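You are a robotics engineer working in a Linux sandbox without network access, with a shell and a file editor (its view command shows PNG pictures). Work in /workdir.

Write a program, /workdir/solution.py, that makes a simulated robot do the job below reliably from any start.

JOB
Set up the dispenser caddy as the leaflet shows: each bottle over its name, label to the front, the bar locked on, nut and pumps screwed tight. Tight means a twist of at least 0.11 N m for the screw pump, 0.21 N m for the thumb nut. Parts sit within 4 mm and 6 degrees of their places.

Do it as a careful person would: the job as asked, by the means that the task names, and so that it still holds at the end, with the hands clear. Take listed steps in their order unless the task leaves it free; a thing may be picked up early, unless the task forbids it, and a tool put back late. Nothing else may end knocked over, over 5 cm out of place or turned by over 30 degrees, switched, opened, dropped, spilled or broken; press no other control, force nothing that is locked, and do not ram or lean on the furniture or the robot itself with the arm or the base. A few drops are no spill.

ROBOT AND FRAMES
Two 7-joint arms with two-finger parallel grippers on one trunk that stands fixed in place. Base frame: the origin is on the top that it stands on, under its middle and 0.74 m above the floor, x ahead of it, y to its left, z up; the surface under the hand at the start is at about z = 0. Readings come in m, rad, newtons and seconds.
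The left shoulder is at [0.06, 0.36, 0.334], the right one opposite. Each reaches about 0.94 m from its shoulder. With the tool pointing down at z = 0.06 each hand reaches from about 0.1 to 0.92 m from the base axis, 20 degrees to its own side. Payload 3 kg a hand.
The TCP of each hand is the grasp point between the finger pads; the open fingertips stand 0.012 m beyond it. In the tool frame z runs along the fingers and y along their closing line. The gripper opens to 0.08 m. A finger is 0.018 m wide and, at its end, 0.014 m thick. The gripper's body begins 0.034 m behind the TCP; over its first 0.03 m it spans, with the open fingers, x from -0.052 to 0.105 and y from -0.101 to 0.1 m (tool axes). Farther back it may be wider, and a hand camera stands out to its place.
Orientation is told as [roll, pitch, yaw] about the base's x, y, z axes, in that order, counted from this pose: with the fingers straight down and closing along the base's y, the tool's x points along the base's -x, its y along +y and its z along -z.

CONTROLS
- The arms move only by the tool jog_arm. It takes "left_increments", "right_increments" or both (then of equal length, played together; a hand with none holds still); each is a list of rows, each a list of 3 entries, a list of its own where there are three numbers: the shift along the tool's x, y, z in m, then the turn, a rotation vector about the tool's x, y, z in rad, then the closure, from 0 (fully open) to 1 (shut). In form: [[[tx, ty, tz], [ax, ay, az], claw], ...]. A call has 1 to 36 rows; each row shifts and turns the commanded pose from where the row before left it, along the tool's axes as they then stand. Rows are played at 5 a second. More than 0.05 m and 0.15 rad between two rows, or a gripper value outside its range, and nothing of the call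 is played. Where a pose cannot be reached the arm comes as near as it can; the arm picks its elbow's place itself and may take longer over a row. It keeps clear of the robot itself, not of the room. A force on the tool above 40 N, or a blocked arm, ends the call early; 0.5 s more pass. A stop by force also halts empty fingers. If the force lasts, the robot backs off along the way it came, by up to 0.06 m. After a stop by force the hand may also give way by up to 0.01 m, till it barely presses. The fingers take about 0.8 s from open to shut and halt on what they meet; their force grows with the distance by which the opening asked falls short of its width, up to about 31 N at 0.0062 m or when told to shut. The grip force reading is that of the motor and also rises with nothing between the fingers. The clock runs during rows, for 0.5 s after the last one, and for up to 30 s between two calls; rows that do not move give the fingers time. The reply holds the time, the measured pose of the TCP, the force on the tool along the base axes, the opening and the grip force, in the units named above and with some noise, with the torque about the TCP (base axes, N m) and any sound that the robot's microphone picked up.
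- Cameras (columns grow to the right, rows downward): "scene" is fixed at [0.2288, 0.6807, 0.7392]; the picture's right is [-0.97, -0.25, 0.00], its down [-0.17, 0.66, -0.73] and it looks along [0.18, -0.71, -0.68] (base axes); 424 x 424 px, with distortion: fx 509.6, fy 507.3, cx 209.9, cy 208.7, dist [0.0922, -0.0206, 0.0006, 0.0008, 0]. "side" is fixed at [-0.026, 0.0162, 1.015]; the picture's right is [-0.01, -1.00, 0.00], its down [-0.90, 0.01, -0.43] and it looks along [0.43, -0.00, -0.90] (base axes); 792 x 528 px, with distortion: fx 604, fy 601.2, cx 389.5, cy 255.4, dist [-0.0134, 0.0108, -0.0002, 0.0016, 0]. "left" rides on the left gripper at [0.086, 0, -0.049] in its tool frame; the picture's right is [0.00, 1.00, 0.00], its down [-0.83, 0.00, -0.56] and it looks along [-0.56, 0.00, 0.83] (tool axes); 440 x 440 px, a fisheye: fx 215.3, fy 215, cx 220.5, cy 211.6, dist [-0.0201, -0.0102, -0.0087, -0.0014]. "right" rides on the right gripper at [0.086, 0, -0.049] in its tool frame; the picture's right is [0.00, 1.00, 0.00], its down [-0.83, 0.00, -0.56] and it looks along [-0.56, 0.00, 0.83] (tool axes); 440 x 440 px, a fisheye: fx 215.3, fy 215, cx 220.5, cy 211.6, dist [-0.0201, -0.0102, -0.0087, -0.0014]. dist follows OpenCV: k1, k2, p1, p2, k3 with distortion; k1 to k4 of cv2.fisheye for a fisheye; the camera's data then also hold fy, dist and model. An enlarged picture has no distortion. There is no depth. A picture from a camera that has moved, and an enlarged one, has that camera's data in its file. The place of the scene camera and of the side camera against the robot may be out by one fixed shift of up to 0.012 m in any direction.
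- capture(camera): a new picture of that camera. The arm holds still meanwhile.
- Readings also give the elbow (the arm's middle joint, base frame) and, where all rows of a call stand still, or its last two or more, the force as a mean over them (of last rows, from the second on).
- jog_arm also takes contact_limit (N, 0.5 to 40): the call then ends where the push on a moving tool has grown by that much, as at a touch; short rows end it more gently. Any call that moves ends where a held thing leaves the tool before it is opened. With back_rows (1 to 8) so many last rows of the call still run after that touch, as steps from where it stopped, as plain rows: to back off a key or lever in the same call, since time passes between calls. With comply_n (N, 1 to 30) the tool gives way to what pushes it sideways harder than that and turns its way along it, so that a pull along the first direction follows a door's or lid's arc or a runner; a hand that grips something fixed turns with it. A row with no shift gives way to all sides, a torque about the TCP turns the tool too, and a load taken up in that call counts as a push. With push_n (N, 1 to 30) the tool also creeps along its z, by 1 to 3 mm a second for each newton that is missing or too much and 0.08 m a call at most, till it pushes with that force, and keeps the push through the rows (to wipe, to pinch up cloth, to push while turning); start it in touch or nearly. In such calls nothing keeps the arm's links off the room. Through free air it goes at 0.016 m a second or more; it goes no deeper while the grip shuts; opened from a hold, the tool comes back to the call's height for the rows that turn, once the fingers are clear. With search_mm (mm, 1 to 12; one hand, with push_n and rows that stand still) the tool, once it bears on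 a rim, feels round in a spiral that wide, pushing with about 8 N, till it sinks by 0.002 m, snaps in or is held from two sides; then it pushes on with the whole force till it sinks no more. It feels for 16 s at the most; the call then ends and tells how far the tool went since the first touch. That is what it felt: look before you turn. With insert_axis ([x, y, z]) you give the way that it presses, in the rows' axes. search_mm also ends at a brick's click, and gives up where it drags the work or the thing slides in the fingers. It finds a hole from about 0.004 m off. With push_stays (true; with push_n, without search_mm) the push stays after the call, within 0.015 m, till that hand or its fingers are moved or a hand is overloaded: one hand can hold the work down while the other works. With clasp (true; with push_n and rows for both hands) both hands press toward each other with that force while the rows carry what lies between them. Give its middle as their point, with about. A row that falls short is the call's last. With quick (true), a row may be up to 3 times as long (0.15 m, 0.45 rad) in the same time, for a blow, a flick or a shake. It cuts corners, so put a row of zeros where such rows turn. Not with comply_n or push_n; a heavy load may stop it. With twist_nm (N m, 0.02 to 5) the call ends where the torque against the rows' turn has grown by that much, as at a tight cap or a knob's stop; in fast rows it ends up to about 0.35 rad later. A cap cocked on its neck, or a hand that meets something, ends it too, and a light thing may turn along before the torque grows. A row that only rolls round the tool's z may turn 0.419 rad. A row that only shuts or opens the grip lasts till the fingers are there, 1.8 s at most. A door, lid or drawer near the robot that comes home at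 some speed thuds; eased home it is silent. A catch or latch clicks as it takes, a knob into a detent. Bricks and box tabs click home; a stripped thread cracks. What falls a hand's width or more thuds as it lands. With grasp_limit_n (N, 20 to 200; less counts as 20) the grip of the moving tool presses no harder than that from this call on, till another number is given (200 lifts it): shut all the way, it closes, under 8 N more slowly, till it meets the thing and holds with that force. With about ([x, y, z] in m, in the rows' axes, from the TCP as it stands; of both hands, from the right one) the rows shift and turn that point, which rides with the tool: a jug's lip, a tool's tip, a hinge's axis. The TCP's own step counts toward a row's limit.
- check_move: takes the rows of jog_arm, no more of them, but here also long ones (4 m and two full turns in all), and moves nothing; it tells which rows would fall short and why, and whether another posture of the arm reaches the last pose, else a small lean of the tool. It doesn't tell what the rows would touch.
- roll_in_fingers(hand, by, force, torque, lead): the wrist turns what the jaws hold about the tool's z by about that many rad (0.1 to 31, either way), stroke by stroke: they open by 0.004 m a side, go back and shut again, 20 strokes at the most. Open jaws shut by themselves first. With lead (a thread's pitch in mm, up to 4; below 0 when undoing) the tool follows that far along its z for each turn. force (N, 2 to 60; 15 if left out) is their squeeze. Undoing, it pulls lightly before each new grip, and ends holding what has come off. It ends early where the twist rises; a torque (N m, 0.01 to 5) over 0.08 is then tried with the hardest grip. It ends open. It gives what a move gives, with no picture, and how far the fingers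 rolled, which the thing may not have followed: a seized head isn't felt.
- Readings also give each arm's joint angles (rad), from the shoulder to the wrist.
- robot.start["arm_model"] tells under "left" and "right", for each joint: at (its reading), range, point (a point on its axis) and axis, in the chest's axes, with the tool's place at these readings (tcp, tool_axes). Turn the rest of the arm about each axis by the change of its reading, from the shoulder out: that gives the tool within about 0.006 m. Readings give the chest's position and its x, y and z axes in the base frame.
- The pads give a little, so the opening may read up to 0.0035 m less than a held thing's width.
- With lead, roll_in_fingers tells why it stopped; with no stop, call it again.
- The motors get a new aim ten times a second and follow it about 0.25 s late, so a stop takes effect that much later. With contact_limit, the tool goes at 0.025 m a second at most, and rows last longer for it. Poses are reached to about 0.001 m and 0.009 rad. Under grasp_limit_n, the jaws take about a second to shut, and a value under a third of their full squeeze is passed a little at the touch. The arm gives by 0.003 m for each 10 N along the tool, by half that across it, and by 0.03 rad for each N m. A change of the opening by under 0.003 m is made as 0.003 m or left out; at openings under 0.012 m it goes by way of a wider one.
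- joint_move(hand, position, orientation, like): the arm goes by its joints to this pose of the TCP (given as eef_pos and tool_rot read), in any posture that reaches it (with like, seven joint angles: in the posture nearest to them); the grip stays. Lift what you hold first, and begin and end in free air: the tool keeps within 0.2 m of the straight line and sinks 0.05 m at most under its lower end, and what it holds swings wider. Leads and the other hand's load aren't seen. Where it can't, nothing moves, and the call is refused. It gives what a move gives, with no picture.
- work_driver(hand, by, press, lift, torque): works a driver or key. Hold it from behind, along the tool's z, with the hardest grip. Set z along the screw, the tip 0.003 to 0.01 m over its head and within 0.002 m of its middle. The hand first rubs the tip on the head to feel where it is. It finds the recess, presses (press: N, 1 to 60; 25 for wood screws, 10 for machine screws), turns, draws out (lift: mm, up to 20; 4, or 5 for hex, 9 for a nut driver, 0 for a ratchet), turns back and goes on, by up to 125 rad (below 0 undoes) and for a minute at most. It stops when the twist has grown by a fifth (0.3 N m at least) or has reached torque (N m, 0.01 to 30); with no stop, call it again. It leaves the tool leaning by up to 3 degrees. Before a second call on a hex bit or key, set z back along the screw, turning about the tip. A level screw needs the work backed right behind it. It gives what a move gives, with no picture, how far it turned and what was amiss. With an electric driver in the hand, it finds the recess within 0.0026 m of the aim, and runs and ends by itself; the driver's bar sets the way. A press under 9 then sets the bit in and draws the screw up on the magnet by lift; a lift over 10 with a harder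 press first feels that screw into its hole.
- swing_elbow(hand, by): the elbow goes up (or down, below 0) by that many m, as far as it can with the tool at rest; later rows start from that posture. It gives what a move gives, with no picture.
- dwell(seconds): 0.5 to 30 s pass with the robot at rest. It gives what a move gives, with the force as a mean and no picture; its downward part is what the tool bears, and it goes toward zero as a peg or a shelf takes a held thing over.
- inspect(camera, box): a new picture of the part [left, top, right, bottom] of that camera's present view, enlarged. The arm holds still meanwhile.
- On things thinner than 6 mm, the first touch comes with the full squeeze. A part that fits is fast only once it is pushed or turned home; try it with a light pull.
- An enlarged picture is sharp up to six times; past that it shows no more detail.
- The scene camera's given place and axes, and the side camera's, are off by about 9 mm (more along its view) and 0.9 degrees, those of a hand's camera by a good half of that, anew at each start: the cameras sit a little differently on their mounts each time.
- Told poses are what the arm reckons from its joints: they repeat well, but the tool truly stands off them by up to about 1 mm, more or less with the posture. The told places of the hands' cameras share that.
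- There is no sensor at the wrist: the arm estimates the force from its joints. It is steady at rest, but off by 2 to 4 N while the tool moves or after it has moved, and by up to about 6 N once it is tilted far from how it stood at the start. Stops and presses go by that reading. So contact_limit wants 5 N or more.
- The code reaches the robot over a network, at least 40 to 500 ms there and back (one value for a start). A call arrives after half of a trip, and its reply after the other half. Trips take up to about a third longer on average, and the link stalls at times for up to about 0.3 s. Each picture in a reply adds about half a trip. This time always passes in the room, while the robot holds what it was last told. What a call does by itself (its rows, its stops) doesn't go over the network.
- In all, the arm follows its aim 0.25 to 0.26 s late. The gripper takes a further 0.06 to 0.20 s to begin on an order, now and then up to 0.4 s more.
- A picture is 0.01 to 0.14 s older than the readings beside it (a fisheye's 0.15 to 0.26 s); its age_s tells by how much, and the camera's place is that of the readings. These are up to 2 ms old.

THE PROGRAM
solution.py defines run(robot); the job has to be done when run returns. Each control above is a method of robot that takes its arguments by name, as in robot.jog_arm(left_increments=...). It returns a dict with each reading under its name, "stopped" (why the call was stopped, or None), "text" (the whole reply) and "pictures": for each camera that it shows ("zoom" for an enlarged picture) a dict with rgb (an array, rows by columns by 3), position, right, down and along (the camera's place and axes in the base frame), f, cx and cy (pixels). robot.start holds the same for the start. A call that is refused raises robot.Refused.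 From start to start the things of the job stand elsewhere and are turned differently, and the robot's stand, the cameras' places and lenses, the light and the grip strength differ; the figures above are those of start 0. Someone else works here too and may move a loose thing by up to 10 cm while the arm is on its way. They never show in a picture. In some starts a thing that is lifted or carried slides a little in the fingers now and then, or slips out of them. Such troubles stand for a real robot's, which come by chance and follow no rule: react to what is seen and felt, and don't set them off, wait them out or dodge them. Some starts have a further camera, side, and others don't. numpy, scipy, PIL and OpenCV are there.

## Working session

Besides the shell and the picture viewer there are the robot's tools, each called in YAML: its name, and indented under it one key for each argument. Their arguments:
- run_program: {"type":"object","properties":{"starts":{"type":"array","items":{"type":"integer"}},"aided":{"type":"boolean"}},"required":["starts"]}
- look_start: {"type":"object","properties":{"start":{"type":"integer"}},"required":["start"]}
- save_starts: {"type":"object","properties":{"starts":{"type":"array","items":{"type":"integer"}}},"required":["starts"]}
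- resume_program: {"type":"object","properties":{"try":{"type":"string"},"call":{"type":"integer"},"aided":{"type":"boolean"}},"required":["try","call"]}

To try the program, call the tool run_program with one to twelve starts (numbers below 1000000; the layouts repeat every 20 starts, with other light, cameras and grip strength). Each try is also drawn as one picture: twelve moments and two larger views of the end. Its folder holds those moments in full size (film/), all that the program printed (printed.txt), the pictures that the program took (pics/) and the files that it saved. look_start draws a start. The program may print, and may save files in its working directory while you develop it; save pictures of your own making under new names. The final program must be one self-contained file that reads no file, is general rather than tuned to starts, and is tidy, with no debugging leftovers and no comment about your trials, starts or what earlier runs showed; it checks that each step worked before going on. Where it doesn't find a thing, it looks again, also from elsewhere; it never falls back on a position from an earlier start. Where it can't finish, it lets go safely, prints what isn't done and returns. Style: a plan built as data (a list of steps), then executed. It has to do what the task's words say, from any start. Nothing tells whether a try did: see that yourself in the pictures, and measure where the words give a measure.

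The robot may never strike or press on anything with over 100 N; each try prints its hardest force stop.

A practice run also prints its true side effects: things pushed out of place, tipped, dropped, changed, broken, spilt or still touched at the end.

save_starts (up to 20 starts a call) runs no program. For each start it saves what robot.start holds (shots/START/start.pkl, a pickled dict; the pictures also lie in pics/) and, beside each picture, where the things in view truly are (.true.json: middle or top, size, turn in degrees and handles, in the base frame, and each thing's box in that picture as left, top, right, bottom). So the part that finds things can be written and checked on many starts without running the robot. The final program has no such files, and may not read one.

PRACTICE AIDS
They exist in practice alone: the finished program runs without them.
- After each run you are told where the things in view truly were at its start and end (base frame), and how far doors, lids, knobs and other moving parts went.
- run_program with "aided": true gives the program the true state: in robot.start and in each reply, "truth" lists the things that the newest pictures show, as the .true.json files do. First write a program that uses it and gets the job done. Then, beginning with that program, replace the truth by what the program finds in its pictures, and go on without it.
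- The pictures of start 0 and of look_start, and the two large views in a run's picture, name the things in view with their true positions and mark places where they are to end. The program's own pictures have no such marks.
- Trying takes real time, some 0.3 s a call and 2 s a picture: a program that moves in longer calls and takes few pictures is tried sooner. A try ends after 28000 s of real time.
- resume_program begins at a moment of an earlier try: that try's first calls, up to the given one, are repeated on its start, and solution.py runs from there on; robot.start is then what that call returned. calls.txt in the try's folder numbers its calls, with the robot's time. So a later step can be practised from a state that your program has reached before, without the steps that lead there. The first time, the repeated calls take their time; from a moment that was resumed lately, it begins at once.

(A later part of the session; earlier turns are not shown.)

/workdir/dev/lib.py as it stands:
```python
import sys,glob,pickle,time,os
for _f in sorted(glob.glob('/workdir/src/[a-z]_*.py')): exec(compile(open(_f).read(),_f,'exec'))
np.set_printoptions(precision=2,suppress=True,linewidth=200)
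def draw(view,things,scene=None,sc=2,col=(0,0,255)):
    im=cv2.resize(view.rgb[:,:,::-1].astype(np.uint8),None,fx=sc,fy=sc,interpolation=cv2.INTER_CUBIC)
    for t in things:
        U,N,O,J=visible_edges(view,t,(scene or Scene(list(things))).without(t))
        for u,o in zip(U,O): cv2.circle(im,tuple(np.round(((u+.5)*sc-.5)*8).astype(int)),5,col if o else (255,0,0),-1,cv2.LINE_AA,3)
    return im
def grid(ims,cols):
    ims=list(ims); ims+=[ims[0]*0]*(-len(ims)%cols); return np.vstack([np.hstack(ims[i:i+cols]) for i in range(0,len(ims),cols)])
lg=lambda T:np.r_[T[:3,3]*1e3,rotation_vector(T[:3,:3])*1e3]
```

```bash
cd /workdir && cat dev/sim.py && cat build.sh && grep -v "^ *$" runs/031_start14/log.txt | cut -c1-170 | head -120
```

```text
"""kinematic stand-in: sim.py [-m] starts"""
import sys; sys.path.insert(0,"/workdir/dev")
exec(open("/workdir/dev/lib.py").read()); from t8 import layout
RIGHT={0:-.602,2:-.602,4:-.558,7:-.718,8:-.682,10:-.502,14:-.594,15:-.606,16:-.61,17:-.566,19:-.642,13:-.606}
class Fake:
    class Refused(Exception): pass
    def __init__(s,n):
        s.start=pickle.load(open(f'/workdir/shots/{n}/start.pkl','rb')); s.calls=0
    def set(s,side,pose,q=None):
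        a=s.job.rig.arms[side]; q=a.posture(pose) if q is None else q; s.calls+=1
        r={'stopped':None,'text':'',f'{side}_eef_pos':pose[:3,3],f'{side}_tool_rot':Rotation.from_matrix(pose[:3,:3]@DOWN).as_euler('xyz')}
        if q is None: print('   !no IK',side,pose[:3,3])
        else:
            r[f'{side}_joint angles']=q; P=a.linkage.forward(q)[1]; r[f'{side}_elbow']=P[3]
            s.miny=min(getattr(s,'miny',1),P[2:5,1].min()-s.job.scene.right)
        return r
    def jog_arm(s,left_increments=None,right_increments=None,**k):
        side='left' if left_increments else 'right'; a=s.job.rig.arms[side]; pose=a.pose
        for t,w,c in left_increments or right_increments: pose=pose@frame(t,rotation(w))
        r=s.set(side,pose); w=(1-c)*.08
        if c==1: w=a.held.width(a.grasp) if a.held else s.target
        r[f'{side}_gripper_width']=w; r['stopped']='torque' if 'twist_nm' in k and s.job.nut.goals[0].turned>37.9 else None; return r
    def joint_move(s,hand,position,orientation,like): return s.set(hand,frame(position,Rotation.from_euler('xyz',orientation).as_matrix()@DOWN),np.array(like))
    def check_move(s,**k): return dict(text='every row is in reach')
    def dwell(s,**k): return dict(stopped=None)
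    def roll_in_fingers(s,hand,**k):
        p=s.job.rig.arms[hand].pose; p[2,3]=.1185; return dict(s.set(hand,p),text='rose to the torque')
class V:
    def __init__(s,a): s.eye=apply(a.pose,CAMERA)
Arm.look=lambda a,p=None:V(a)
read_label=lambda *a:True
calibrate=lambda *a:0
Scene.find_sides=lambda *a:None
class J(Job):
    def take_stock(j,views,items,slack,anew=None):
        for it in items:
            if it.pose is None: it.pose=j.truth[it]
        if j.rest.pose is None: j.rest.pose=j.rest0
    def refit(j,*a,**k): pass
    def approach(j,arm,part,grasp):
        j.rig.robot.target=part.width(grasp); return Job.approach(j,arm,part,grasp)
    def check_all(j): j.views_of(j.caddy,2,j.arms); j.leave()
    def watch(j,part,view):
        part.pose[2,3]=max(part.pose[2,3],.108 if part.name=='pump' else .104); o=inverse(j.caddy.pose)@part.pose
        if part.name=='pump' and part.goals[0].turned>12.7: o=o@spin(.5*Z)
        return o
    def plan_stroke(j,*a):
        r=Job.plan_stroke(j,*a); j.log[-1]+=r[0].side[0]; return r
    def plan_pick(j,part,f=1):
        if f>1: j.log.append('FINE'); return Job.plan_pick(j,part,f)
        t=time.time(); r=Job.plan_pick(j,part); gp=hand_fits(r[0],part.pose@r[1],part.opening(r[1]),Room(j.scene)); j.log+=[f'[{gp*1e3:.1f}]']*int(gp<.003); j.log.append(f"{part.name[:4]}:{r[0].side[0]}{np.degrees(HALF-tilt_of(part.pose@r[1])):.0f}"+(f'({time.time()-t:.0f}s)' if time.time()-t>15 else '')+('/slide' if len(r[2])>1 else '')+('/LEN' if abs(r[1][2,1])>.7 else '/TUBE' if r[1][2,3]<-.015 else '')); return r
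    def set_down(j,arm,place):
        r=Job.set_down(j,arm,place); j.placed=(arm.held,place.pose); j.log[-1]+='>'+(place.anchor.name[:4] if place.anchor else 'TABLE')+f"{np.degrees(HALF-tilt_of(arm.pose)):.0f}"; return r
    def deliver(j,*a):
        Job.deliver(j,*a); it,P=j.placed; it.pose=P
        if it is j.nut and -.5<P[2,2]<-.1: it.pose=frame(P[:3,3]*(1,1,0)+.0148*Z,rotation(turn_onto(P[:3,2],P[:3,2]*(1,1,0)))@P[:3,:3])
def trial(n,seed=0,move=False):
    rng=np.random.default_rng(n+100*seed); rb=Fake(n); j=J(rb); rb.job=j; j.log=[]; T=layout(n); j.truth={}; j.scene.right=RIGHT.get(n,-.58); j.scene.left=.65
    names={'dispenser caddy':[j.caddy],'pump stand':[j.stand],'leaflet':[j.leaflet],'locking bar':[j.bar],'thumb nut':[j.nut],'screw pump':list(j.pumps),**{k+' bottle':[b] for k,b in j.bottles.items()}}; lie=[]
    for t in T:
        if names.get(t['name']):
            it=names[t['name']].pop()
            if t['tilt']>20: lie.append((it,t)); continue
            P=standing(0*Z,np.radians(t['yaw'])); it.pose=shifted(P,np.array(t['centre'])-apply(P,it.shape.middle))
            if abs(it.pose[2,3])<.0011: it.pose[2,3]=0
    if j.nut.pose is None: j.nut.pose=frame((.26,-.2,0))
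    for it in names['screw pump']: lie.append((it,dict(centre=[.3,-.35,0])))
    j.rest.pose=j.rest0=j.bar.pose@frame((.005,0,-REST_TOP))
    for it,t in lie:
        room=Room(j.scene)
        for k in range(300):
            if t['centre'][2]>.018 and t['centre'][2]<.03:
                rest=lying(it.shape,PUMP_ROLL*float(os.environ.get('SG',-1))); z=np.array([.33,-.944,0]); P=standing(0*Z,heading(z)-heading(rest[:3,2]))@rest; it.pose=shifted(P,(np.array(t['centre'])+rng.normal(size=3)*k*.0001-apply(P,(it.shape.low+it.shape.high)/2))*(1,1,0)+.008*Z)
                if room.gap(it)>-.001: break
                continue
            rest=it.rests[rng.integers(2)]; P=standing(0*Z,np.radians(t.get('yaw',0))-heading(rest[:3,0]) if k<20 and not move else rng.uniform(0,TURN))@rest; it.pose=shifted(P,(np.array(t['centre'])+rng.normal(size=3)*k*.0004-apply(P,(it.shape.low+it.shape.high)/2))*(1,1,0))
            if room.gap(it)>.0005: break
    if move and seed%2==0: j.nut.pose=j.nut.pose@j.nut.rests[1]
    if move:
        for it in rng.choice([*j.bottles.values(),j.nut,j.caddy,j.stand][:5],2,replace=False):
            room,p0=Room(j.scene.without(it)),it.pose
            for k in range(100):
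                it.pose=nudged(p0,np.r_[rng.uniform(.03,.1)*compass(rng.uniform(0,TURN)),0,0,rng.normal()*.3],it.middle)
                if room.gap(it)>.015: break
            else: it.pose=p0
    for it in j.items: j.truth[it]=it.pose; it.pose=None
    j.rest.pose=None; t0=time.time(); msg='OK'
    try:
        for step in PLAN:
            for names in step.names: getattr(j,step.action.__name__)(*names)
    except Trouble as e: msg=f'TROUBLE {step.task.format(*names)[:25]}: {e}'
    print(n,msg,f'{time.time()-t0:.0f}s calls {rb.calls} wall {rb.miny:.2f}',' '.join(j.log),flush=True); return j
if __name__=='__main__':
    A=sys.argv[1:]; seed=int(A.pop(0)[2:]) if A[0].startswith('-m') else 0
    for n in map(int,A): j=trial(n,seed,seed>0)
#!/bin/bash
# build.sh [final]
cd /workdir; cat src/[a-z]_*.py > solution.py
[ "$1" = final ] || printf "\n\nimport sys; sys.path.insert(0,'/workdir/dev'); import harness; run = harness.wrapped(globals())\n" >> solution.py
python3 -m py_compile solution.py && wc -l solution.py
[  18    22   14] table 0.706 -0.594 0.78
[  18    22   22]  locate leaflet v4 s0.7 m0.91 o0.80 sc704 [622.9  96.4   0. ] y-85 t0.0 err[-4.1  0.4 -0.5] dy0 T0
[  18    22   33]  locate caddy v4 s0.5 m0.72 o0.76 sc200 [383.4  40.5   0. ] y-87 t0.0 err[-1.6  0.5  0. ] dy0 T0
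[  18    22   44]  locate pump stand v4 s0.7 m0.77 o0.68 sc224 [ 410.9 -274.     0. ] y-78 t0.0 err[-1.1  2.   0. ] dy0 T0
[  18    22   53]  locate shampoo bottle v4 s0.7 m0.84 o0.58 sc57 [401.7 333.5  -0. ] y162 t0.0 err[-2.3 -0.5  0. ] dy3 T0
[  18    22   62]  locate conditioner bottle v4 s0.6 m0.75 o0.64 sc49 [310.6 236.1  -0. ] y-1 t0.0 err[-1.4 -4.9 -0. ] dy93 T0
[  18    22   69]  locate body wash bottle v4 s0.5 m0.88 o0.61 sc50 [459.6 234.5  -0. ] y136 t0.0 err[-1.4  0.5 -0. ] dy-1 T0
[  53    77  103] calibrate 0.89 [  2.4  -1.2 -11.1] [-0.8 -1.9  1.1] [383.8  40.6   0. ] y-87 t0.0 err[-1.2  0.6  0. ] dy0 T0
[  91   122  133] calibrate 1.37 [-0.5 -3.9 -5.5] [-6.8  2.1  0.1] [383.7  40.2   0. ] y-87 t0.0 err[-1.3  0.2  0. ] dy0 T0
[  91   122  133] table 0.71 -0.602 0.737
[  91   122  143]  locate bar v4 s0.9 m0.91 o0.85 sc146 [242.4  18.4  12. ] y-105 t0.0 err[-3.6  1.4  0. ] dy-0 T0
[  91   122  148]  locate pump v4 s0.6 m0.80 o0.66 sc15 [ 396.4 -210.7   94. ] y-82 t0.0 err[-1.2  2.2 -0.5] dy4 T0
[  91   122  155]  locate pump v4 s0.5 m0.76 o0.67 sc13 [ 410.1 -273.6   94. ] y-78 t0.0 err[-1.4  1.6 -0.5] dy0 T0
[  91   122  193]  locate pump v4 s0.3 m0.47 o0.77 sc7 [ 460.9 -376.9   14.5] y-72 t90.0 err[-2.1  1.1  4.7] dy180 T90
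[  91   122  220]  locate nut v4 s0.7 m0.75 o0.82 sc11 [ 258.9 -144.5    0. ] y-13 t0.0 err[-2.1  1.5 -0.5] dy77 T0
[  91   122  220] ## done: find the things on the table
[ 102   165  245]  locate shampoo bottle v2 s0.8 m0.86 o0.74 sc95 [403.3 333.4  -0. ] y161 t0.0 err[-0.7 -0.6  0. ] dy2 T0
[ 102   165  245]  label True [46.4, None, None, None, None, 0.9, 0.9, None] [403.3 333.4  -0. ] y161 t0.0 err[-0.7 -0.6  0. ] dy2 T0
[ 105   165  248] PICK shampoo bottle left spot[ 0.  0. 85.] z[ 0.  0. -1.] x[-0. -1.  0.] out [ 0.  0. 30.]
[ 111   176  253]  refit shampoo bottle s0.9 m0.92 o0.67 d [-0.3  0.6  0. ] [ 0.   0.  -1.9] [403. 334.  -0.] y159 t0.0 err[-1.  0.  0.] dy0 T0
[ 119   187  262]    > jog_arm l [0.402, 0.3337, 0.189] [-0.8, 0.7, -1.2] stopped in row 4 (left hand): the held thing left the tool; the commanded pose is now the measur
[ 119   188  262] ## trouble: the shampoo bottle has slipped
[ 138   213  281]  locate shampoo bottle v4 s0.7 m0.84 o0.77 sc70 [349.7 348.9  23. ] y-60 t90.0 err[-3.   1.3 -0. ] dy19 T90
[ 149   232  294]  locate conditioner bottle v2 s0.8 m0.85 o0.77 sc81 [310.5 237.6  -0. ] y-6 t0.0 err[-1.5  0.6 -0. ] dy90 T0
[ 149   232  294]  label True [1.0, 1.4, 0.9, None, None, None, None, 46.8] [310.5 237.6  -0. ] y-96 t0.0 err[-1.5  0.6 -0. ] dy-0 T0
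[ 154   238  297] PICK conditioner bottle left spot[ 0.  0. 85.] z[-0.   -0.5  -0.87] x[-0.   -0.87  0.5 ] out [ 0.  0. 30.]
[ 161   245  302]  refit conditioner bottle s1.0 m0.98 o0.73 d [ 0.5 -0.6  0. ] [ 0.   0.  -0.1] [311.1 237.   -0. ] y-96 t0.0 err[-0.9 -0.  -0. ] dy-0 T0
[ 169   256  311]    > joint_move l [0.3112, 0.2369, 0.1152] [0.6, 0.5, -0.9] stopped (left hand): the held thing left the tool; the commanded pose is now the measured on
[ 169   257  311] ## trouble: the conditioner bottle has slipped
[ 190   283  332]  locate conditioner bottle v4 s0.8 m0.85 o0.75 sc98 [341.6 234.2  23. ] y68 t90.0 err[-3.4  1.4 -0. ] dy-180 T90
[ 204   304  346]  locate body wash bottle v2 s0.6 m0.86 o0.63 sc67 [461.  235.6  -0. ] y135 t0.0 err[-1.   0.6 -0. ] dy-0 T0
[ 204   304  346]  label True [None, 26.6, None, 0.9, 1.4, None, 0.7, None] [461.  235.6  -0. ] y135 t0.0 err[-1.   0.6 -0. ] dy-0 T0
[ 207   304  348] PICK body wash bottle left spot[ 0.   0.  94.5] z[ 0.  0. -1.] x[-0. -1.  0.] out [ 0.  0. 30.]
[ 213   312  352]  refit body wash bottle s0.5 m0.84 o0.70 d [-0.1 -0.5  0. ] [0.  0.  0.2] [460.9 235.   -0. ] y135 t0.0 err[-1.1  0.  -0. ] dy-0 T0
[ 225   329  369]  refit body wash bottle s0.1 m0.88 o0.73 d [-1.7  0.   0.1] [ 0.3  0.3 -0. ] [385.6  -3.4 137.8] y-87 t0.3 err[-0.1 -0.4 -0.2] dy0 T0
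[ 225   329  369]  refit caddy s0.6 m0.77 o0.84 d [-1.7 -0.5  0. ] [0. 0. 0.] [383.   40.3   0. ] y-86 t0.0 err[-2.   0.3  0. ] dy1 T0
[ 229   336  376]  refit body wash bottle s0.4 m0.85 o0.77 d [-0.1 -0.2  0.2] [0.1 0.1 0.1] [386.4  -3.3  35.2] y-86 t0.3 err[-0.6 -0.6  0.2] dy-0 T1
[ 229   336  376]  refit caddy s0.4 m0.69 o0.77 d [ 1.1 -1.   0. ] [ 0.  0. -0.] [384.1  39.3   0. ] y-86 t0.0 err[-0.9 -0.7  0. ] dy1 T0
[ 233   340  383]    > jog_arm l [0.388, -0.0043, 0.1177] [-0.4, 1.0, -1.0] stopped in row 15 (left hand): CONTACT
[ 237   346  386]  refit body wash bottle s0.4 m0.86 o0.78 d [-0.3  0.1  0.1] [0.  0.1 0.1] [387.2  -4.6  33.7] y-86 t0.2 err[-0.6 -0.8  0.7] dy1 T0
[ 237   346  386]  refit caddy s0.4 m0.70 o0.76 d [0.1 0.  0. ] [ 0.  0. -0.] [384.2  39.4   0. ] y-87 t0.0 err[-0.8 -0.6  0. ] dy0 T0
[ 240   348  391]    > jog_arm l [0.3896, -0.0047, 0.1175] [-0.8, 0.7, 0.3] stopped in row 15 (left hand): CONTACT
[ 244   354  394]  refit body wash bottle s0.4 m0.87 o0.78 d [-0.7 -0.   0.2] [0.  0.4 0.1] [388.1  -4.2  34.4] y-86 t0.4 err[-0.6 -0.3  0.4] dy1 T0
[ 244   354  394]  refit caddy s0.5 m0.70 o0.76 d [0.1 0.2 0. ] [ 0.  0. -0.] [384.2  39.5   0. ] y-87 t0.0 err[-0.8 -0.5  0. ] dy0 T0
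[ 248   357  403]    > jog_arm l [0.3883, -0.0033, 0.1024] [-0.5, 0.8, 0.5] stopped in row 29 (left hand): CONTACT
[ 248   363  403] SET body wash bottle True z 0.2 on caddy
[ 264   384  417]  locate body wash bottle v2 s0.7 m0.91 o0.59 sc71 [386.4  -3.9   8. ] y-86 t0.0 err[-0.6 -0.9  0. ] dy1 T0
[ 264   384  417]  label True [None, 30.6, None, None, 0.9, None, 0.9, None] [386.4  -3.9   8. ] y-86 t0.0 err[-0.6 -0.9  0. ] dy1 T0
[ 264   384  417] ## done: stand the body wash over its name, label to the front
[ 276   397  426]  locate shampoo bottle v2 s0.8 m0.88 o0.68 sc86 [351.7 346.9  23. ] y-61 t90.0 err[-1.3 -0.2 -0. ] dy18 T90
[ 276   397  426]  label True [None, None, None, 1.0, 0.3, 0.8, 53.0, None] [351.7 346.9  23. ] y137 t90.0 err[-1.3 -0.2 -0. ] dy-144 T90
[ 279   397  428] PICK shampoo bottle left spot[-8.2  0.  80.2] z[0.87 0.   0.5 ] x[ 0.5   0.   -0.87] out [ 0.  0. 40.]
[ 285   405  431]  refit shampoo bottle s0.9 m0.97 o0.68 d [0.4 0.6 0. ] [ 0.  -0.  -0.1] [352.1 347.5  23. ] y137 t90.0 err[-0.9  0.5 -0. ] dy-144 T90
[ 296   419  444]  refit shampoo bottle s0.6 m0.99 o0.81 d [-0.6  0.4  0.4] [0. 0. 0.] [460.9 484.5  48.6] y148 t90.1 err[-1.  -0.5  0.5] dy-13 T90
[ 300   423  454]    > jog_arm l [0.4615, 0.4031, 0.0317] [-1.1, 0.2, 0.1] stopped in row 27 (left hand): CONTACT
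[ 300   429  454] SET shampoo bottle True z 0.4 on ('table', array([0.46, 0.48, 0.02]), np.float64(0.0))
[ 316   448  467]  locate shampoo bottle v2 s0.9 m0.93 o0.59 sc110 [462.  485.2  23.4] y-40 t89.9 err[-0.1  0.2  0.5] dy-21 T90
[ 316   448  467]  label True [52.6, None, None, None, None, 0.9, 0.5, 0.6] [462.  485.2  23.4] y-40 t89.9 err[-0.1  0.2  0.5] dy-21 T90
[ 319   448  468] PICK shampoo bottle left spot[-6.7  0.  91.7] z[ 0.71  0.   -0.71] x[-0.71  0.   -0.71] out [ 0.  0. 40.]
[ 327   460  474]  refit shampoo bottle s0.8 m0.88 o0.78 d [-1.4 -0.2  0. ] [-0.  -0.   0.2] [460.6 485.   23.4] y-40 t89.9 err[-1.3 -0.   0.5] dy-21 T90
[ 336   472  486]    > joint_move l [0.4243, 0.329, 0.1322] [0.0, 0.4, 0.7] stopped (left hand): the held thing left the tool; the commanded pose is now the measured one
[ 336   474  486] ## trouble: the shampoo bottle has slipped
[ 357   500  506]  locate shampoo bottle v4 s0.7 m0.83 o0.72 sc75 [305.1 383.5  23. ] y-23 t90.0 err[-3.5  1.9 -0. ] dy-162 T90
[ 369   516  516]  locate conditioner bottle v2 s0.9 m0.90 o0.73 sc100 [344.1 233.   23. ] y68 t90.0 err[-0.9 -0.  -0. ] dy-180 T90
[ 369   516  516]  label True [None, None, None, 1.2, 40.2, 43.0, 1.2, None] [344.1 233.   23. ] y-112 t90.0 err[-0.9 -0.  -0. ] dy0 T90
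[ 369   516  518] ## trouble: there is no way to take the conditioner bottle and put it down
[ 400   560  546]  locate shampoo bottle v2 s0.9 m0.91 o0.64 sc94 [307.5 383.6  23. ] y-22 t90.0 err[-0.4  1.6 -0. ] dy-161 T90
[ 400   560  546]  label True [None, None, 50.7, None, 0.7, 0.7, None, 0.6] [307.5 383.6  23. ] y23 t90.0 err[-0.4  1.6 -0. ] dy-116 T90
[ 400   560  560] ## trouble: there is no way to take the shampoo bottle and put it down
[ 428   609  588]  locate conditioner bottle v2 s0.8 m0.90 o0.70 sc100 [344.2 233.2  23. ] y-112 t90.0 err[-0.8  0.2 -0. ] dy-0 T90
[ 428   609  588]  label True [39.9, 42.7, 0.9, None, None, None, None, 0.8] [344.2 233.2  23. ] y-112 t90.0 err[-0.8  0.2 -0. ] dy-0 T90
[ 428   609  590] ## trouble: there is no way to take the conditioner bottle and put it down
[ 459   652  615]  locate shampoo bottle v2 s0.9 m0.92 o0.70 sc93 [307.9 383.3  23. ] y23 t90.0 err[-0.2  1.5 -0. ] dy-116 T90
[ 459   652  615]  label True [51.8, None, 0.5, 0.6, None, 0.9, None, None] [307.9 383.3  23. ] y23 t90.0 err[-0.2  1.5 -0. ] dy-116 T90
[ 459   652  628] ## trouble: there is no way to take the shampoo bottle and put it down
[ 487   700  655]  locate conditioner bottle v2 s0.9 m0.90 o0.74 sc100 [343.7 233.2  23. ] y-112 t90.0 err[-1.3  0.3 -0. ] dy0 T90
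[ 487   700  655]  label True [40.1, 42.7, 1.3, None, None, None, None, 0.9] [343.7 233.2  23. ] y-112 t90.0 err[-1.3  0.3 -0. ] dy0 T90
[ 487   700  657] ## trouble: there is no way to take the conditioner bottle and put it down
[ 518   744  683]  locate shampoo bottle v2 s0.9 m0.92 o0.65 sc93 [307.3 383.8  23. ] y23 t90.0 err[-0.5  1.8 -0. ] dy-116 T90
[ 518   744  683]  label True [50.4, None, 0.6, 0.9, None, 1.1, None, None] [307.3 383.8  23. ] y23 t90.0 err[-0.5  1.8 -0. ] dy-116 T90
[ 518   744  700] ## trouble: there is no way to take the shampoo bottle and put it down
[ 546   797  730]  locate conditioner bottle v2 s0.9 m0.90 o0.74 sc99 [344.3 233.2  23. ] y-112 t90.0 err[-0.8  0.1 -0. ] dy-0 T90
[ 546   797  730]  label True [40.4, 42.9, 1.0, None, None, None, None, 1.0] [344.3 233.2  23. ] y-112 t90.0 err[-0.8  0.1 -0. ] dy-0 T90
[ 546   797  731] ## trouble: there is no way to take the conditioner bottle and put it down
[ 550   807  735] ## NOT DONE: stand the shampoo over its name, label to the front
[ 550   807  735] ## NOT DONE: stand the conditioner over its name, label to the front
[ 550   807  735] ## NOT DONE: lay the bar over the necks and the stud
[ 550   807  735] ## NOT DONE: screw the nut tight
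[ 550   807  735] ## NOT DONE: screw a pump tight on the shampoo
[ 550   807  735] ## NOT DONE: screw a pump tight on the conditioner
[ 550   807  735] ## NOT DONE: screw a pump tight on the body wash
[ 550   807  735] ## NOT DONE: check the finished caddy
[ 550   807  735] END
```

```bash
cd /workdir && grep -n "spots\|\.sides\|girth\|\.length\|\.width(" src/*.py dev/sim.py dev/harness.py dev/d2.py | grep -v "^src/a_geom" | cut -c1-190; sed -n '/^class Shape/,/^def lowest/p' src/a_geom.py | head -90; grep -l "has slipped" runs/0[23]*/log.txt; grep -c "has slipped" runs/02[6-9]*/log.txt runs/03*/log.txt | grep -v ":0"
```

```text
src/b_models.py:112:    spots: tuple = ()           # points at which it can be gripped; those well under its z = 0 are on a tube
src/b_models.py:114:    girth: float = 0.0          # its width between the fingers then
src/b_models.py:120:        return self.length if abs(grasp[2, 1]) > 0.7 else TUBE_WIDTH if grasp[2, 3] < -0.015 else self.girth
src/b_models.py:123:        return self.width(grasp) + FINGER_ROOM
src/b_models.py:146:                spots=[0.085 * Z, 0.07 * Z], sides=4, girth=2 * BOTTLE_HALF)
src/b_models.py:153:                spots=[np.array([x, 0, 0.004]) for x in (0.006, -0.064, 0.075)], sides=2, girth=0.038)
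src/b_models.py:160:                spots=[0.0145 * Z, 0.0075 * Z], sides=12, girth=0.03)
src/b_models.py:166:                twins=[spin(a * Z) for a in angles(8)[1:]], spots=[z * Z for z in (0.016, 0.01, -0.03, -0.05, -0.068)],
src/b_models.py:167:                sides=12, girth=0.0295, length=0.041)
src/c_vision.py:192:    spots = [window.rays[(window.fresh[..., 0] > 0.5) & (window.rays[..., 2] < -0.2)] for window in windows]
src/c_vision.py:193:    spots = np.vstack([np.c_[rays, np.tile(view.eye, (len(rays), 1))] for rays, view in zip(spots, views)])
src/c_vision.py:194:    if not len(spots):
src/c_vision.py:196:    weight = -spots[:, 2] ** 3
src/c_vision.py:197:    rays, eyes = np.split(spots[random.choice(len(spots), count, p=weight / weight.sum())], 2, axis=1)
src/d_find.py:152:        if item.spots:
src/d_find.py:163:    if item.spots and best.pose is not None:
src/e_arm.py:289:            if abs(self.opening - item.width(self.grasp)) > 0.006 or self.opening < 0.0007:
src/e_arm.py:310:        if abs(self.opening - part.width(grasp)) > 0.004:
src/f_plan.py:35:        turn = tilt_of(part.pose) if part.sides > 4 else np.linalg.norm(step[3:])
src/f_plan.py:51:    first = heading(up) if part.sides > 4 and abs(up[2]) < 0.98 else 0.0
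src/f_plan.py:52:    sides = angles(part.sides * fineness if part.sides > 4 else part.sides)
src/f_plan.py:56:                      for rank, spot in enumerate(part.spots) for back in (0, 0.0025, 0.005, 0.0095)])
src/f_plan.py:57:    for side, end in itertools.product(first + angles(24 * bool(part.length)), (QUARTER, -QUARTER)):
src/f_plan.py:58:        holds.append([(3, backed(frame(part.length / 2 * Z, rotation(side * Z) @ rotation(end * X)), 0.0163))])
src/f_plan.py:95:    gap = room.clearance(arm, between(hand, entrance, 0.015, 1), part.width(grasp))
src/f_plan.py:97:        return arm.route(start, entrance, room, part.width(grasp), Thing(part.shape, inverse(grasp)))
src/f_plan.py:101:def free_spots(room):
src/f_plan.py:102:    """For each arm, the two spots of the table within easy reach that have the most room around them."""
src/f_plan.py:105:        spots = np.array([shoulder * (1, 1, 0) + reach * compass(bearing)
src/f_plan.py:107:        spots = spots[room.scene.on_table(spots, 0.1)]
src/f_plan.py:109:                           - 0.05 * np.linalg.norm(spot[:2] - (0.35, 0.7 * shoulder[1])) for spot in spots])
src/f_plan.py:110:        first = spots[merits.argmax()]
src/f_plan.py:111:        yield from (first, spots[np.argmax(merits - (np.linalg.norm(spots - first, axis=1) < 0.12))])
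src/f_plan.py:135:    if item.sides == 4:
src/f_plan.py:139:    return apply(item.pose, item.spots[0] if item.spots else item.shape.middle) + 0.012 * outward, outward
src/g_job.py:173:                elif item.sides != 4 or read_label(item, views, self.scene.without(item)) or len(views) > 3:
src/g_job.py:204:        spots = [standing(spot, yaw) for spot in free_spots(room) for yaw in angles(8)]
src/g_job.py:205:        upright = [Place(spot) for spot in spots]
src/g_job.py:216:        rolled = [rest @ spin(roll * Z) for rest in part.rests if abs(rest[2, 2]) < 0.5 for roll in angles(part.sides)]
src/g_job.py:218:        flat = [Place(spot @ shifted(pose, lift * Z), cost=400 * lift) for pose, lift in zip(rolled, lifts) for spot in spots]
src/g_job.py:219:        slanted = [(0, arm, frame(part.spots[0], rotation(side * Z) @ rotation(lean * Y) @ DOWN))
src/g_job.py:220:                   for arm in self.arms for side in angles(part.sides) for lean in (-TURN / 8, TURN / 8)]
src/g_job.py:238:                if rest.clearance(arm, poses, part.width(grasp)) > SNUG:
src/g_job.py:284:        view = arm.look(np.vstack([part.corners, apply(place.pose, part.spots[:1])]))
src/g_job.py:287:            if part.sides > 4 and part.width(arm.grasp) != part.length:
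src/g_job.py:366:                grasp = frame(part.spots[0], rotation(side * Z) @ DOWN)
dev/sim.py:21:        if c==1: w=a.held.width(a.grasp) if a.held else s.target
dev/sim.py:41:        j.rig.robot.target=part.width(grasp); return Job.approach(j,arm,part,grasp)
dev/d2.py:14:        W=[round(rest.clearance(arm,along_path([shifted(hand,o) for o in [0*Z]+w],.012,1),part.width(g))*1e3,1) for w in ways]
class Shape:
    """Solids, the rims of their openings (corners and facing, along z) and holes that one can see through.

    A turned shape looks the same from all round its z.
    """

    def __init__(self, solids, rims=(), holes=(), spacing=0.004, turned=False):
        self.solids, self.rims, self.holes, self.spacing, self.turned = solids, rims, holes, spacing, turned
        self.corners = np.vstack([solid.corners for solid in self.solids])
        self.low, self.high = self.corners.min(0), self.corners.max(0)
        self.middle = (self.low + self.high) / 2 * Z
        self.radius = np.linalg.norm(self.corners - self.middle, axis=1).max()
        self.colours = list(dict.fromkeys(solid.colour for solid in self.solids))

    def joined(self, other, pose):
        """This shape with another fixed to it; what ends up deep inside is left out."""
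        solids = [solid.moved(pose) for solid in other.solids]
        rims = [(apply(pose, corners), pose[:3, :3] @ facing) for corners, facing in other.rims]
        return Shape(self.solids + [s for s in solids if self.distance(s.middle[None]) > -0.015], [*self.rims, *rims])

    @cached_property
    def skin(self):
        points = np.vstack([solid.skin(self.spacing) for solid in self.solids])
        for corners, facing in self.rims:
            points = points[Solid(np.vstack([corners + 0.001 * facing, corners - 0.01 * facing])).distance(points) > 0]
        return points

    @cached_property
    def edge_table(self):
        rims = [edge_samples(corners[i - 1], corners[i], facing, 0 * Z)
                for corners, facing in self.rims for i in range(len(corners))]
        return np.vstack(rims + [edge for solid in self.solids for edge in solid.edges()])

    def distance(self, points):
        return np.min([solid.distance(points) for solid in self.solids], 0)

    def entry(self, eye, rays, margin):
        return np.min([solid.entry(eye, rays, margin) for solid in self.solids], 0)

    def edges(self, eye):
        """Points and directions of the edges that an eye sees, and which of them are outlines."""
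        points, along, one_face, other_face = np.split(self.edge_table, 4, axis=1)
        one, other = [np.sum((eye - points) * face, 1) > 0 for face in (one_face, other_face)]
        outline = one != other
        index = np.flatnonzero(outline | one & (np.sum(one_face * other_face, 1) < 0.85))
        depth = np.linalg.norm(points[index] - eye, axis=1)
        index = index[self.entry(eye, unit(points[index] - eye), -0.0002) > depth]
        return points[index], along[index], outline[index]


@dataclass(eq=False)
class Thing:
    shape: Shape
    pose: np.ndarray = None

    @property
    def middle(self):
        return apply(self.pose, self.shape.middle)

    @property
    def corners(self):
        return apply(self.pose, self.shape.corners)

    def entry(self, eye, rays, margin):
        return self.shape.entry(apply(inverse(self.pose), eye), rays @ self.pose[:3, :3], margin)


def lowest(shape, pose):
runs/030_start17/log.txt
runs/030_start19/log.txt
runs/030_start4/log.txt
runs/031_start0/log.txt
runs/031_start14/log.txt
runs/030_start17/log.txt:2
runs/030_start19/log.txt:3
runs/030_start4/log.txt:1
runs/031_start0/log.txt:2
runs/031_start14/log.txt:3
```

```bash
cd /workdir && cat dev/harness.py dev/d2.py
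```

```text
"""dev only: wraps the program's namespace with logging; also replays logs offline"""
import pickle,time,os,sys,traceback,builtins,numpy as np,cv2
np.set_printoptions(precision=2,suppress=True,linewidth=220)
TN={'caddy':'dispenser caddy','bar':'locking bar','nut':'thumb nut','pump':'screw pump'}
def pack(r):
    r=dict(r); r['pictures']={k:dict(p,rgb=cv2.imencode('.png',np.asarray(p['rgb']))[1]) for k,p in (r.get('pictures') or {}).items()}; return r
def unpack(r):
    r=dict(r); r['pictures']={k:dict(p,rgb=cv2.imdecode(p['rgb'],1)) for k,p in r['pictures'].items()}; return r
def records(path):
    with open(path,'rb') as f:
        while True:
            try: yield pickle.load(f)
            except (EOFError,pickle.UnpicklingError): return
class Stop(BaseException): pass
class Proxy:
    def __init__(s,robot,out,save=True):
        s.r=robot; s.Refused=robot.Refused; s.n=0; s.out=out; s.truth={}; s.t=0
        s.f=open('calls.pkl','wb') if save else None
        s.start=s.note('start',{},robot.start)
    def note(s,name,k,r):
        if s.f: pickle.dump((name,k,pack(r)),s.f); s.f.flush()
        if r.get('truth') and r.get('pictures'):
            for n in {t['name'] for t in r['truth']}:
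                new=[t for t in r['truth'] if t['name']==n]
                s.truth[n]=new+([t for t in s.truth.get(n,[]) if all(np.linalg.norm(np.subtract(t['centre'],u['centre']))>.02 for u in new)][:3-len(new)] if n=='screw pump' else [])
        s.t=r.get('t',s.t)
        return {k:v for k,v in r.items() if k!='truth'}
    def __getattr__(s,name):
        def f(**k):
            s.n+=1
            try: r=getattr(s.r,name)(**k)
            except s.Refused as e:
                s.out('REFUSED',name,e)
                if s.f: pickle.dump((name,k,dict(refused=str(e),pictures={})),s.f)
                raise
            if isinstance(s.r,Replay): s.n=s.r.i
            ex=[x for x in r['text'].split('\n') if x.strip() and not x.startswith(('left_','right_','chest','t:','head pan','truth')) and 'joints allow' not in x and 'every row' not in x and not x.startswith('hardest press') and 'another posture' not in x]
            if ex and name not in('capture','inspect'):
                h=k.get('hand') or ('left' if 'left_increments' in k else 'right')
                s.out('   >',name,h[0],r.get(h+'_eef_pos'),r.get(h+'_contact_force'),' | '.join(ex).replace("the force on the tool changed by as much as was asked; the commanded pose now lies on the row's line, as far along as the tool got",'CONTACT')[:230])
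            return s.note(name,k,r)
        return f
class Replay:
    class Refused(Exception): pass
    def __init__(s,path,stop=10**9):
        s.R=list(records(path)); s.i=0; s.start=unpack(s.R[0][2]); s.stop=stop
    def __getattr__(s,name):
        def f(**k):
            while name!='check_move' and s.i+1<len(s.R) and s.R[s.i+1][0]=='check_move': s.i+=1
            if s.i+1>=min(len(s.R),s.stop+1): raise Stop('end of log')
            if s.R[s.i+1][0]!=name:
                if name=='check_move': return dict(text='every row is in reach')
                raise Stop(f'diverged at {s.i+1}: {name} vs {s.R[s.i+1][0]}')
            s.i+=1; r=s.R[s.i][2]
            if 'refused' in r: raise s.Refused(r['refused'])
            return unpack(r)
        return f
def instrument(g,robot,save=True,logfile='log.txt'):
    F=open(logfile,'w') if logfile else sys.stdout; t0=time.time(); P=None
    def out(*a): builtins.print(f'[{P.n if P else 0:4d} {P.t if P else 0:5.0f} {time.time()-t0:4.0f}]',*a,file=F,flush=True)
    P=Proxy(robot,out,save); g['P']=P; g['out']=out
    def pr(*a):
        out('##',*a)
        if isinstance(a[-1],Exception) and not isinstance(a[-1],g['Trouble']): out('BUG',traceback.format_exc())
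        if save and not str(a[0]).startswith('done'): builtins.print(P.n,*a)
    g['print']=pr
    def err(item,pose=None):
        pose=item.pose if pose is None else pose
        if pose is None: return 'None'
        m=g['apply'](pose,(item.shape.low+item.shape.high)/2); T=P.truth.get(TN.get(item.name,item.name)); tilt=np.degrees(g['tilt_of'](pose)); yaw=np.degrees(g['heading'](pose[:3,0]))
        s=f'{(pose[:3,3]*1e3).round(1)} y{yaw:.0f} t{tilt:.1f}'
        if T:
            t=min(T,key=lambda t:np.linalg.norm(t['centre']-m)); s+=f' err{((m-t["centre"])*1e3).round(1)} dy{(yaw-t["yaw"]+180)%360-180:.0f} T{t["tilt"]}'
        return s
    g['err']=err; last={}
    def wrap(owner,name,after=None,before=None):
        fn=owner[name] if isinstance(owner,dict) else getattr(owner,name)
        def w(*a,**k):
            if before: before(*a,**k)
            r=fn(*a,**k)
            if after: after(r,*a,**k)
            return r
        if isinstance(owner,dict): owner[name]=w
        else: setattr(owner,name,w)
    g['hook']=wrap; J=g['Job']; fs=lambda f:f's{f.support:.1f} m{f.match:.2f} o{f.outline:.2f}'
    wrap(J,'__init__',lambda r,j,*a:g.update(JOB=j))
    E=g['Evidence']; wrap(E,'follow',lambda r,*a:last.update(fit=r))
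    wrap(g,'locate',lambda r,item,gs,views,sc:out(f' locate {item.name} v{len(views)}',fs(r),f'sc{r.score*1e4:.0f}',err(item,r.pose) if r.pose is not None else None))
    wrap(J,'confirm',lambda r,j,item,*a:(not r or not last['fit'].present) and out(' confirm',item.name,r,fs(last['fit']),err(item)))
    fn=J.refit
    def refit(j,item,*a,**k):
        p0=item.pose
        try: fn(j,item,*a,**k)
        finally: f=last['fit']; st=g['step_between'](p0,f.pose,p0[:3,3]); out(' refit',item.name,fs(f),'d',(st[:3]*1e3).round(1),np.degrees(st[3:]).round(1),err(item,f.pose))
    J.refit=refit
    wrap(g,'calibrate',lambda r,m,item,*a:out('calibrate',round(r*1e3,2),(m.error[:3,3]*1e3).round(1),(g['rotation_vector'](m.error[:3,:3])*1e3).round(1),err(item)))
    pat=[]
    wrap(g,'lettering',lambda r,*a:pat.append(None if r is None else round(float(r)*1e3,1)))
    wrap(g,'read_label',lambda r,b,*a:(out(' label',r,pat,err(b)),pat.clear()))
    def gr(grasp): return f'spot{(grasp[:3,3]*1e3).round(1)} z{grasp[:3,2].round(2)} x{grasp[:3,0].round(2)}'
    wrap(J,'plan_pick',lambda r,j,part,*a:out('PICK',part.name,r[0].side,gr(r[1]),'out',(r[2][-1]*1e3).round()))
    wrap(J,'set_down',lambda r,j,arm,pl:out('SET',arm.held.name,r,'z',round((arm.held.pose[2,3]-pl.pose[2,3])*1e3,1),'on',pl.anchor.name if pl.anchor else ('table',pl.pose[:3,3].round(2),pl.pose[2,2].round(1))))
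    wrap(J,'plan_stroke',lambda r,j,part,*a:out('TURN',part.name,r[0].side,round(r[2],2),round(float(part.goals[0].turned),2)))
    def snap(r,j,*a):
        if save: pickle.dump(dict(poses=[i.pose for i in j.all],rest=j.rest.pose,fitted=[(j.all.index(p),o) for p,o in j.fitted.items()],threads=[(p.turned,p.first_yaw) for p in [j.nut.goals[0],*j.necks.values()]],cams=[(a.camera.error,a.camera.table) for a in j.arms],table=(j.scene.left,j.scene.right,j.scene.back)),open(f'state_{P.n}.pkl','wb'))
    wrap(J,'__init__',lambda r,j,*a:setattr(j,'all',list(j.items)))
    wrap(J,'examine',snap); wrap(J,'fit_in',snap); wrap(J,'get_bearings',snap)
    wrap(g['Scene'],'find_sides',lambda r,s,*a:out('table',round(s.left,3),round(s.right,3),round(s.back,3)))
    return P
def restore(g,S):
    J=g['Job']; init=J.__init__
    def new(j,robot):
        init(j,robot); j.rest.pose=S['rest']; [(setattr(p,'turned',t[0]),setattr(p,'first_yaw',t[1])) for p,t in zip([j.nut.goals[0],*j.necks.values()],S['threads'] if isinstance(S['threads'],list) else [])]; j.scene.left,j.scene.right,j.scene.back=S['table']
        for i,p in zip(j.all,S['poses']): i.pose=p
        for a,(e,t) in zip(j.arms,S['cams']): a.camera.error,a.camera.table=e,t
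        for i,o in S['fitted']: j.fit_in(j.all[i],o)
        P=g['PLAN']; P[0].action=lambda j:None; names=list(g['POCKETS'])
        P[1].names=[(n,) for n in names if j.bottles[n] not in j.fitted]; P[2].names=[()]*(j.bar not in j.fitted); P[3].names=[()]*(j.nut not in j.fitted)
        P[4].names=[(n,) for n in names if not any(p.name=='pump' and abs(o[0,3]-g['POCKETS'][n])<.01 for p,o in j.fitted.items())]
        P[:]=[s for s in P if s.names][:S.get('steps',9)]
    J.__init__=new
def wrapped(g):
    run=g['run']
    def go(robot):
        resumed=robot.start['t']>1
        if resumed:
            folder,n,*steps=open('/workdir/dev/resume.txt').read().split(); folder='/workdir/runs/'+folder; start={}
            for i,(_,_,r) in zip(range(int(n)+1),records(folder+'/calls.pkl')): start.update({k:v for k,v in r.items() if k not in('pictures','refused')})
            robot.start={**start,**robot.start}
        P=instrument(g,robot)
        if resumed: restore(g,dict(pickle.load(open(f'{folder}/state_{n}.pkl','rb')),steps=int(steps[0])+1 if steps else 9))
        try: run(P)
        except Exception: g['out'](traceback.format_exc()); builtins.print(traceback.format_exc()[-600:])
        g['out']('END')
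    return go
import sys,collections; __name__='x'; exec(open('sim.py').read())
def diag(j,part):
    room=Room(j.scene); rest=Room(j.scene.without(part)); holds=holds_on(part,part.pose,3); R=[]; ways=list(itertools.islice(ways_out(part,rest),5))
    print(part.name,part.pose[:3,3],part.pose[:3,2],part.pose[:3,0], 'gap',rest.gap(part),[[o.round(3).tolist() for o in w[1:2]] for w in ways])
    rooms={getattr(t,'name','body'):Room(Scene([t])) for t in j.scene.things}
    for arm in j.arms:
        for grp in holds:
            for c,g in grp:
                hand=part.pose@g
                if arm.strain(hand)<np.inf: R.append((hand_fits(arm,hand,part.opening(g),room),arm,g))
    print(len(R),sum(r[0]>SNUG for r in R))
    for gap,arm,g in sorted(R,key=lambda r:-r[0])[:14]:
        hand=part.pose@g; G=sorted((round(min(r.gap(hand_at(backed(hand,b),part.opening(g))) for b in (0,.025,.07))*1e3,1),n) for n,r in rooms.items())[:3]
        W=[round(rest.clearance(arm,along_path([shifted(hand,o) for o in [0*Z]+w],.012,1),part.width(g))*1e3,1) for w in ways]
        print(round(gap*1e3,1),arm.side,g[:3,3].round(3).tolist(),hand[:3,2].round(2).tolist(),hand[:3,0].round(2).tolist(),G,W,arm.route(PARKING[arm.side],backed(hand),room,part.opening(g)) is not None)
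o=J.plan_pick
def pp(j,part,f=1):
    if f>1: diag(j,part); raise Trouble('x')
    return o(j,part)
J.plan_pick=pp
for n in map(int,sys.argv[1:]): j=trial(n)
```

```bash
cd /workdir && grep -c "held thing left" runs/0*/log.txt | grep -v ":0"; grep -B2 "has slipped" runs/030_start{17,19,4}/log.txt runs/031_start0/log.txt | cut -c1-230
```

```text
runs/027_start13/log.txt:1
runs/030_start17/log.txt:1
runs/030_start19/log.txt:3
runs/030_start4/log.txt:1
runs/031_start0/log.txt:2
runs/031_start14/log.txt:3
runs/030_start17/log.txt-[ 808  1085 1184]  refit nut s0.4 m0.93 o0.53 d [-0.1 -0.3  1.2] [0. 0. 0.] [356.9   6.1 111.4] y156 t0.0 err[-0.1  0.1 -0.1] dy-28 T0
runs/030_start17/log.txt-[ 929  1346 1441]    > jog_arm r [0.3412, 0.0037, 0.1171] [-1.4, -5.7, -0.1] stops so far: 1, the hardest at 49 N | stopped in row 22 (right hand): the force on the tool passed its limit at 49 N (the readi
runs/030_start17/log.txt:[ 929  1351 1441] ## trouble: the nut has slipped
--
runs/030_start17/log.txt-[1001  1477 1576]    > jog_arm r [0.3399, 0.0128, 0.1254] [-0.7, -1.7, -7.0] stops so far: 2, the hardest at 49 N | stopped in row 4 (right hand): CONTACT
runs/030_start17/log.txt-[1002  1478 1581]    > jog_arm r [0.3098, 0.0654, 0.1225] [-1.4, 0.0, -6.9] stops so far: 2, the hardest at 49 N
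runs/030_start17/log.txt:[1002  1480 1581] ## trouble: the nut has slipped
--
runs/030_start19/log.txt-[ 701  1250 1281]    > jog_arm r [0.3004, -0.1245, 0.1295] [-3.2, -0.8, -4.4] stops so far: 1, the hardest at 40 N | stopped in row 5 (right hand): CONTACT
runs/030_start19/log.txt-[ 702  1251 1283]    > jog_arm r [0.3015, -0.1237, 0.169] [-0.7, -0.2, 1.3] stops so far: 1, the hardest at 40 N | stopped in row 2 (right hand): the held thing left the tool; the commanded pose is now the
runs/030_start19/log.txt:[ 702  1253 1283] ## trouble: the nut has slipped
--
runs/030_start19/log.txt-[ 757  1356 1360] ## trouble: the arm was stopped at the nut
runs/030_start19/log.txt-[ 758  1356 1366]    > jog_arm r [0.2994, -0.1229, 0.1494] [-0.2, -1.1, 1.3] stops so far: 3, the hardest at 40 N | stopped in row 7 (right hand): the held thing left the tool; the commanded pose is now th
runs/030_start19/log.txt:[ 758  1358 1366] ## trouble: the nut has slipped
--
runs/030_start19/log.txt-[ 880  1582 1548] ## trouble: the arm was stopped at the nut
runs/030_start19/log.txt-[ 881  1582 1554]    > jog_arm r [0.2995, -0.1134, 0.1533] [-2.2, -2.0, 1.2] stops so far: 5, the hardest at 45 N | stopped in row 8 (right hand): the held thing left the tool; the commanded pose is now th
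runs/030_start19/log.txt:[ 881  1584 1554] ## trouble: the nut has slipped
--
runs/030_start4/log.txt-[ 654  1078 1129]  refit shampoo bottle s0.9 m0.94 o0.71 d [ 0.7 -1.1  0. ] [0.  0.  1.2] [306.3 156.1   8. ] y102 t0.0 err[ 0.3 -0.9 -0. ] dy-1 T0
runs/030_start4/log.txt-[ 660  1089 1137]    > jog_arm r [0.3034, 0.156, 0.1207] [1.2, 1.8, -0.3] stopped in row 4 (right hand): the held thing left the tool; the commanded pose is now the measured one
runs/030_start4/log.txt:[ 660  1090 1137] ## trouble: the shampoo bottle has slipped
--
runs/031_start0/log.txt-[ 348   544  579]  refit nut s0.9 m0.89 o0.64 d [-0.4  0.3  0. ] [0. 0. 0.] [ 253.9 -115.7    0. ] y7 t0.0 err[ 0.9  0.3 -0.5] dy101 T0
runs/031_start0/log.txt-[ 354   553  587]    > joint_move l [0.2797, -0.0863, 0.0718] [-1.4, -0.6, -1.9] stopped (left hand): the held thing left the tool; the commanded pose is now the measured one
runs/031_start0/log.txt:[ 354   554  587] ## trouble: the nut has slipped
--
runs/031_start0/log.txt-[ 442   705  702]  refit nut s0.8 m0.86 o0.53 d [0.3 1.  0. ] [-0.  -0.  -0.2] [ 251.5 -124.4   14.8] y-43 t90.0 err[ 0.  -0.4 -0.2] dy-134 T90
runs/031_start0/log.txt-[ 453   725  719]    > jog_arm l [0.4683, 0.3912, 0.0398] [2.5, -0.6, 0.5] stopped in row 6 (left hand): the held thing left the tool; the commanded pose is now the measured one
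runs/031_start0/log.txt:[ 453   726  719] ## trouble: the nut has slipped
```

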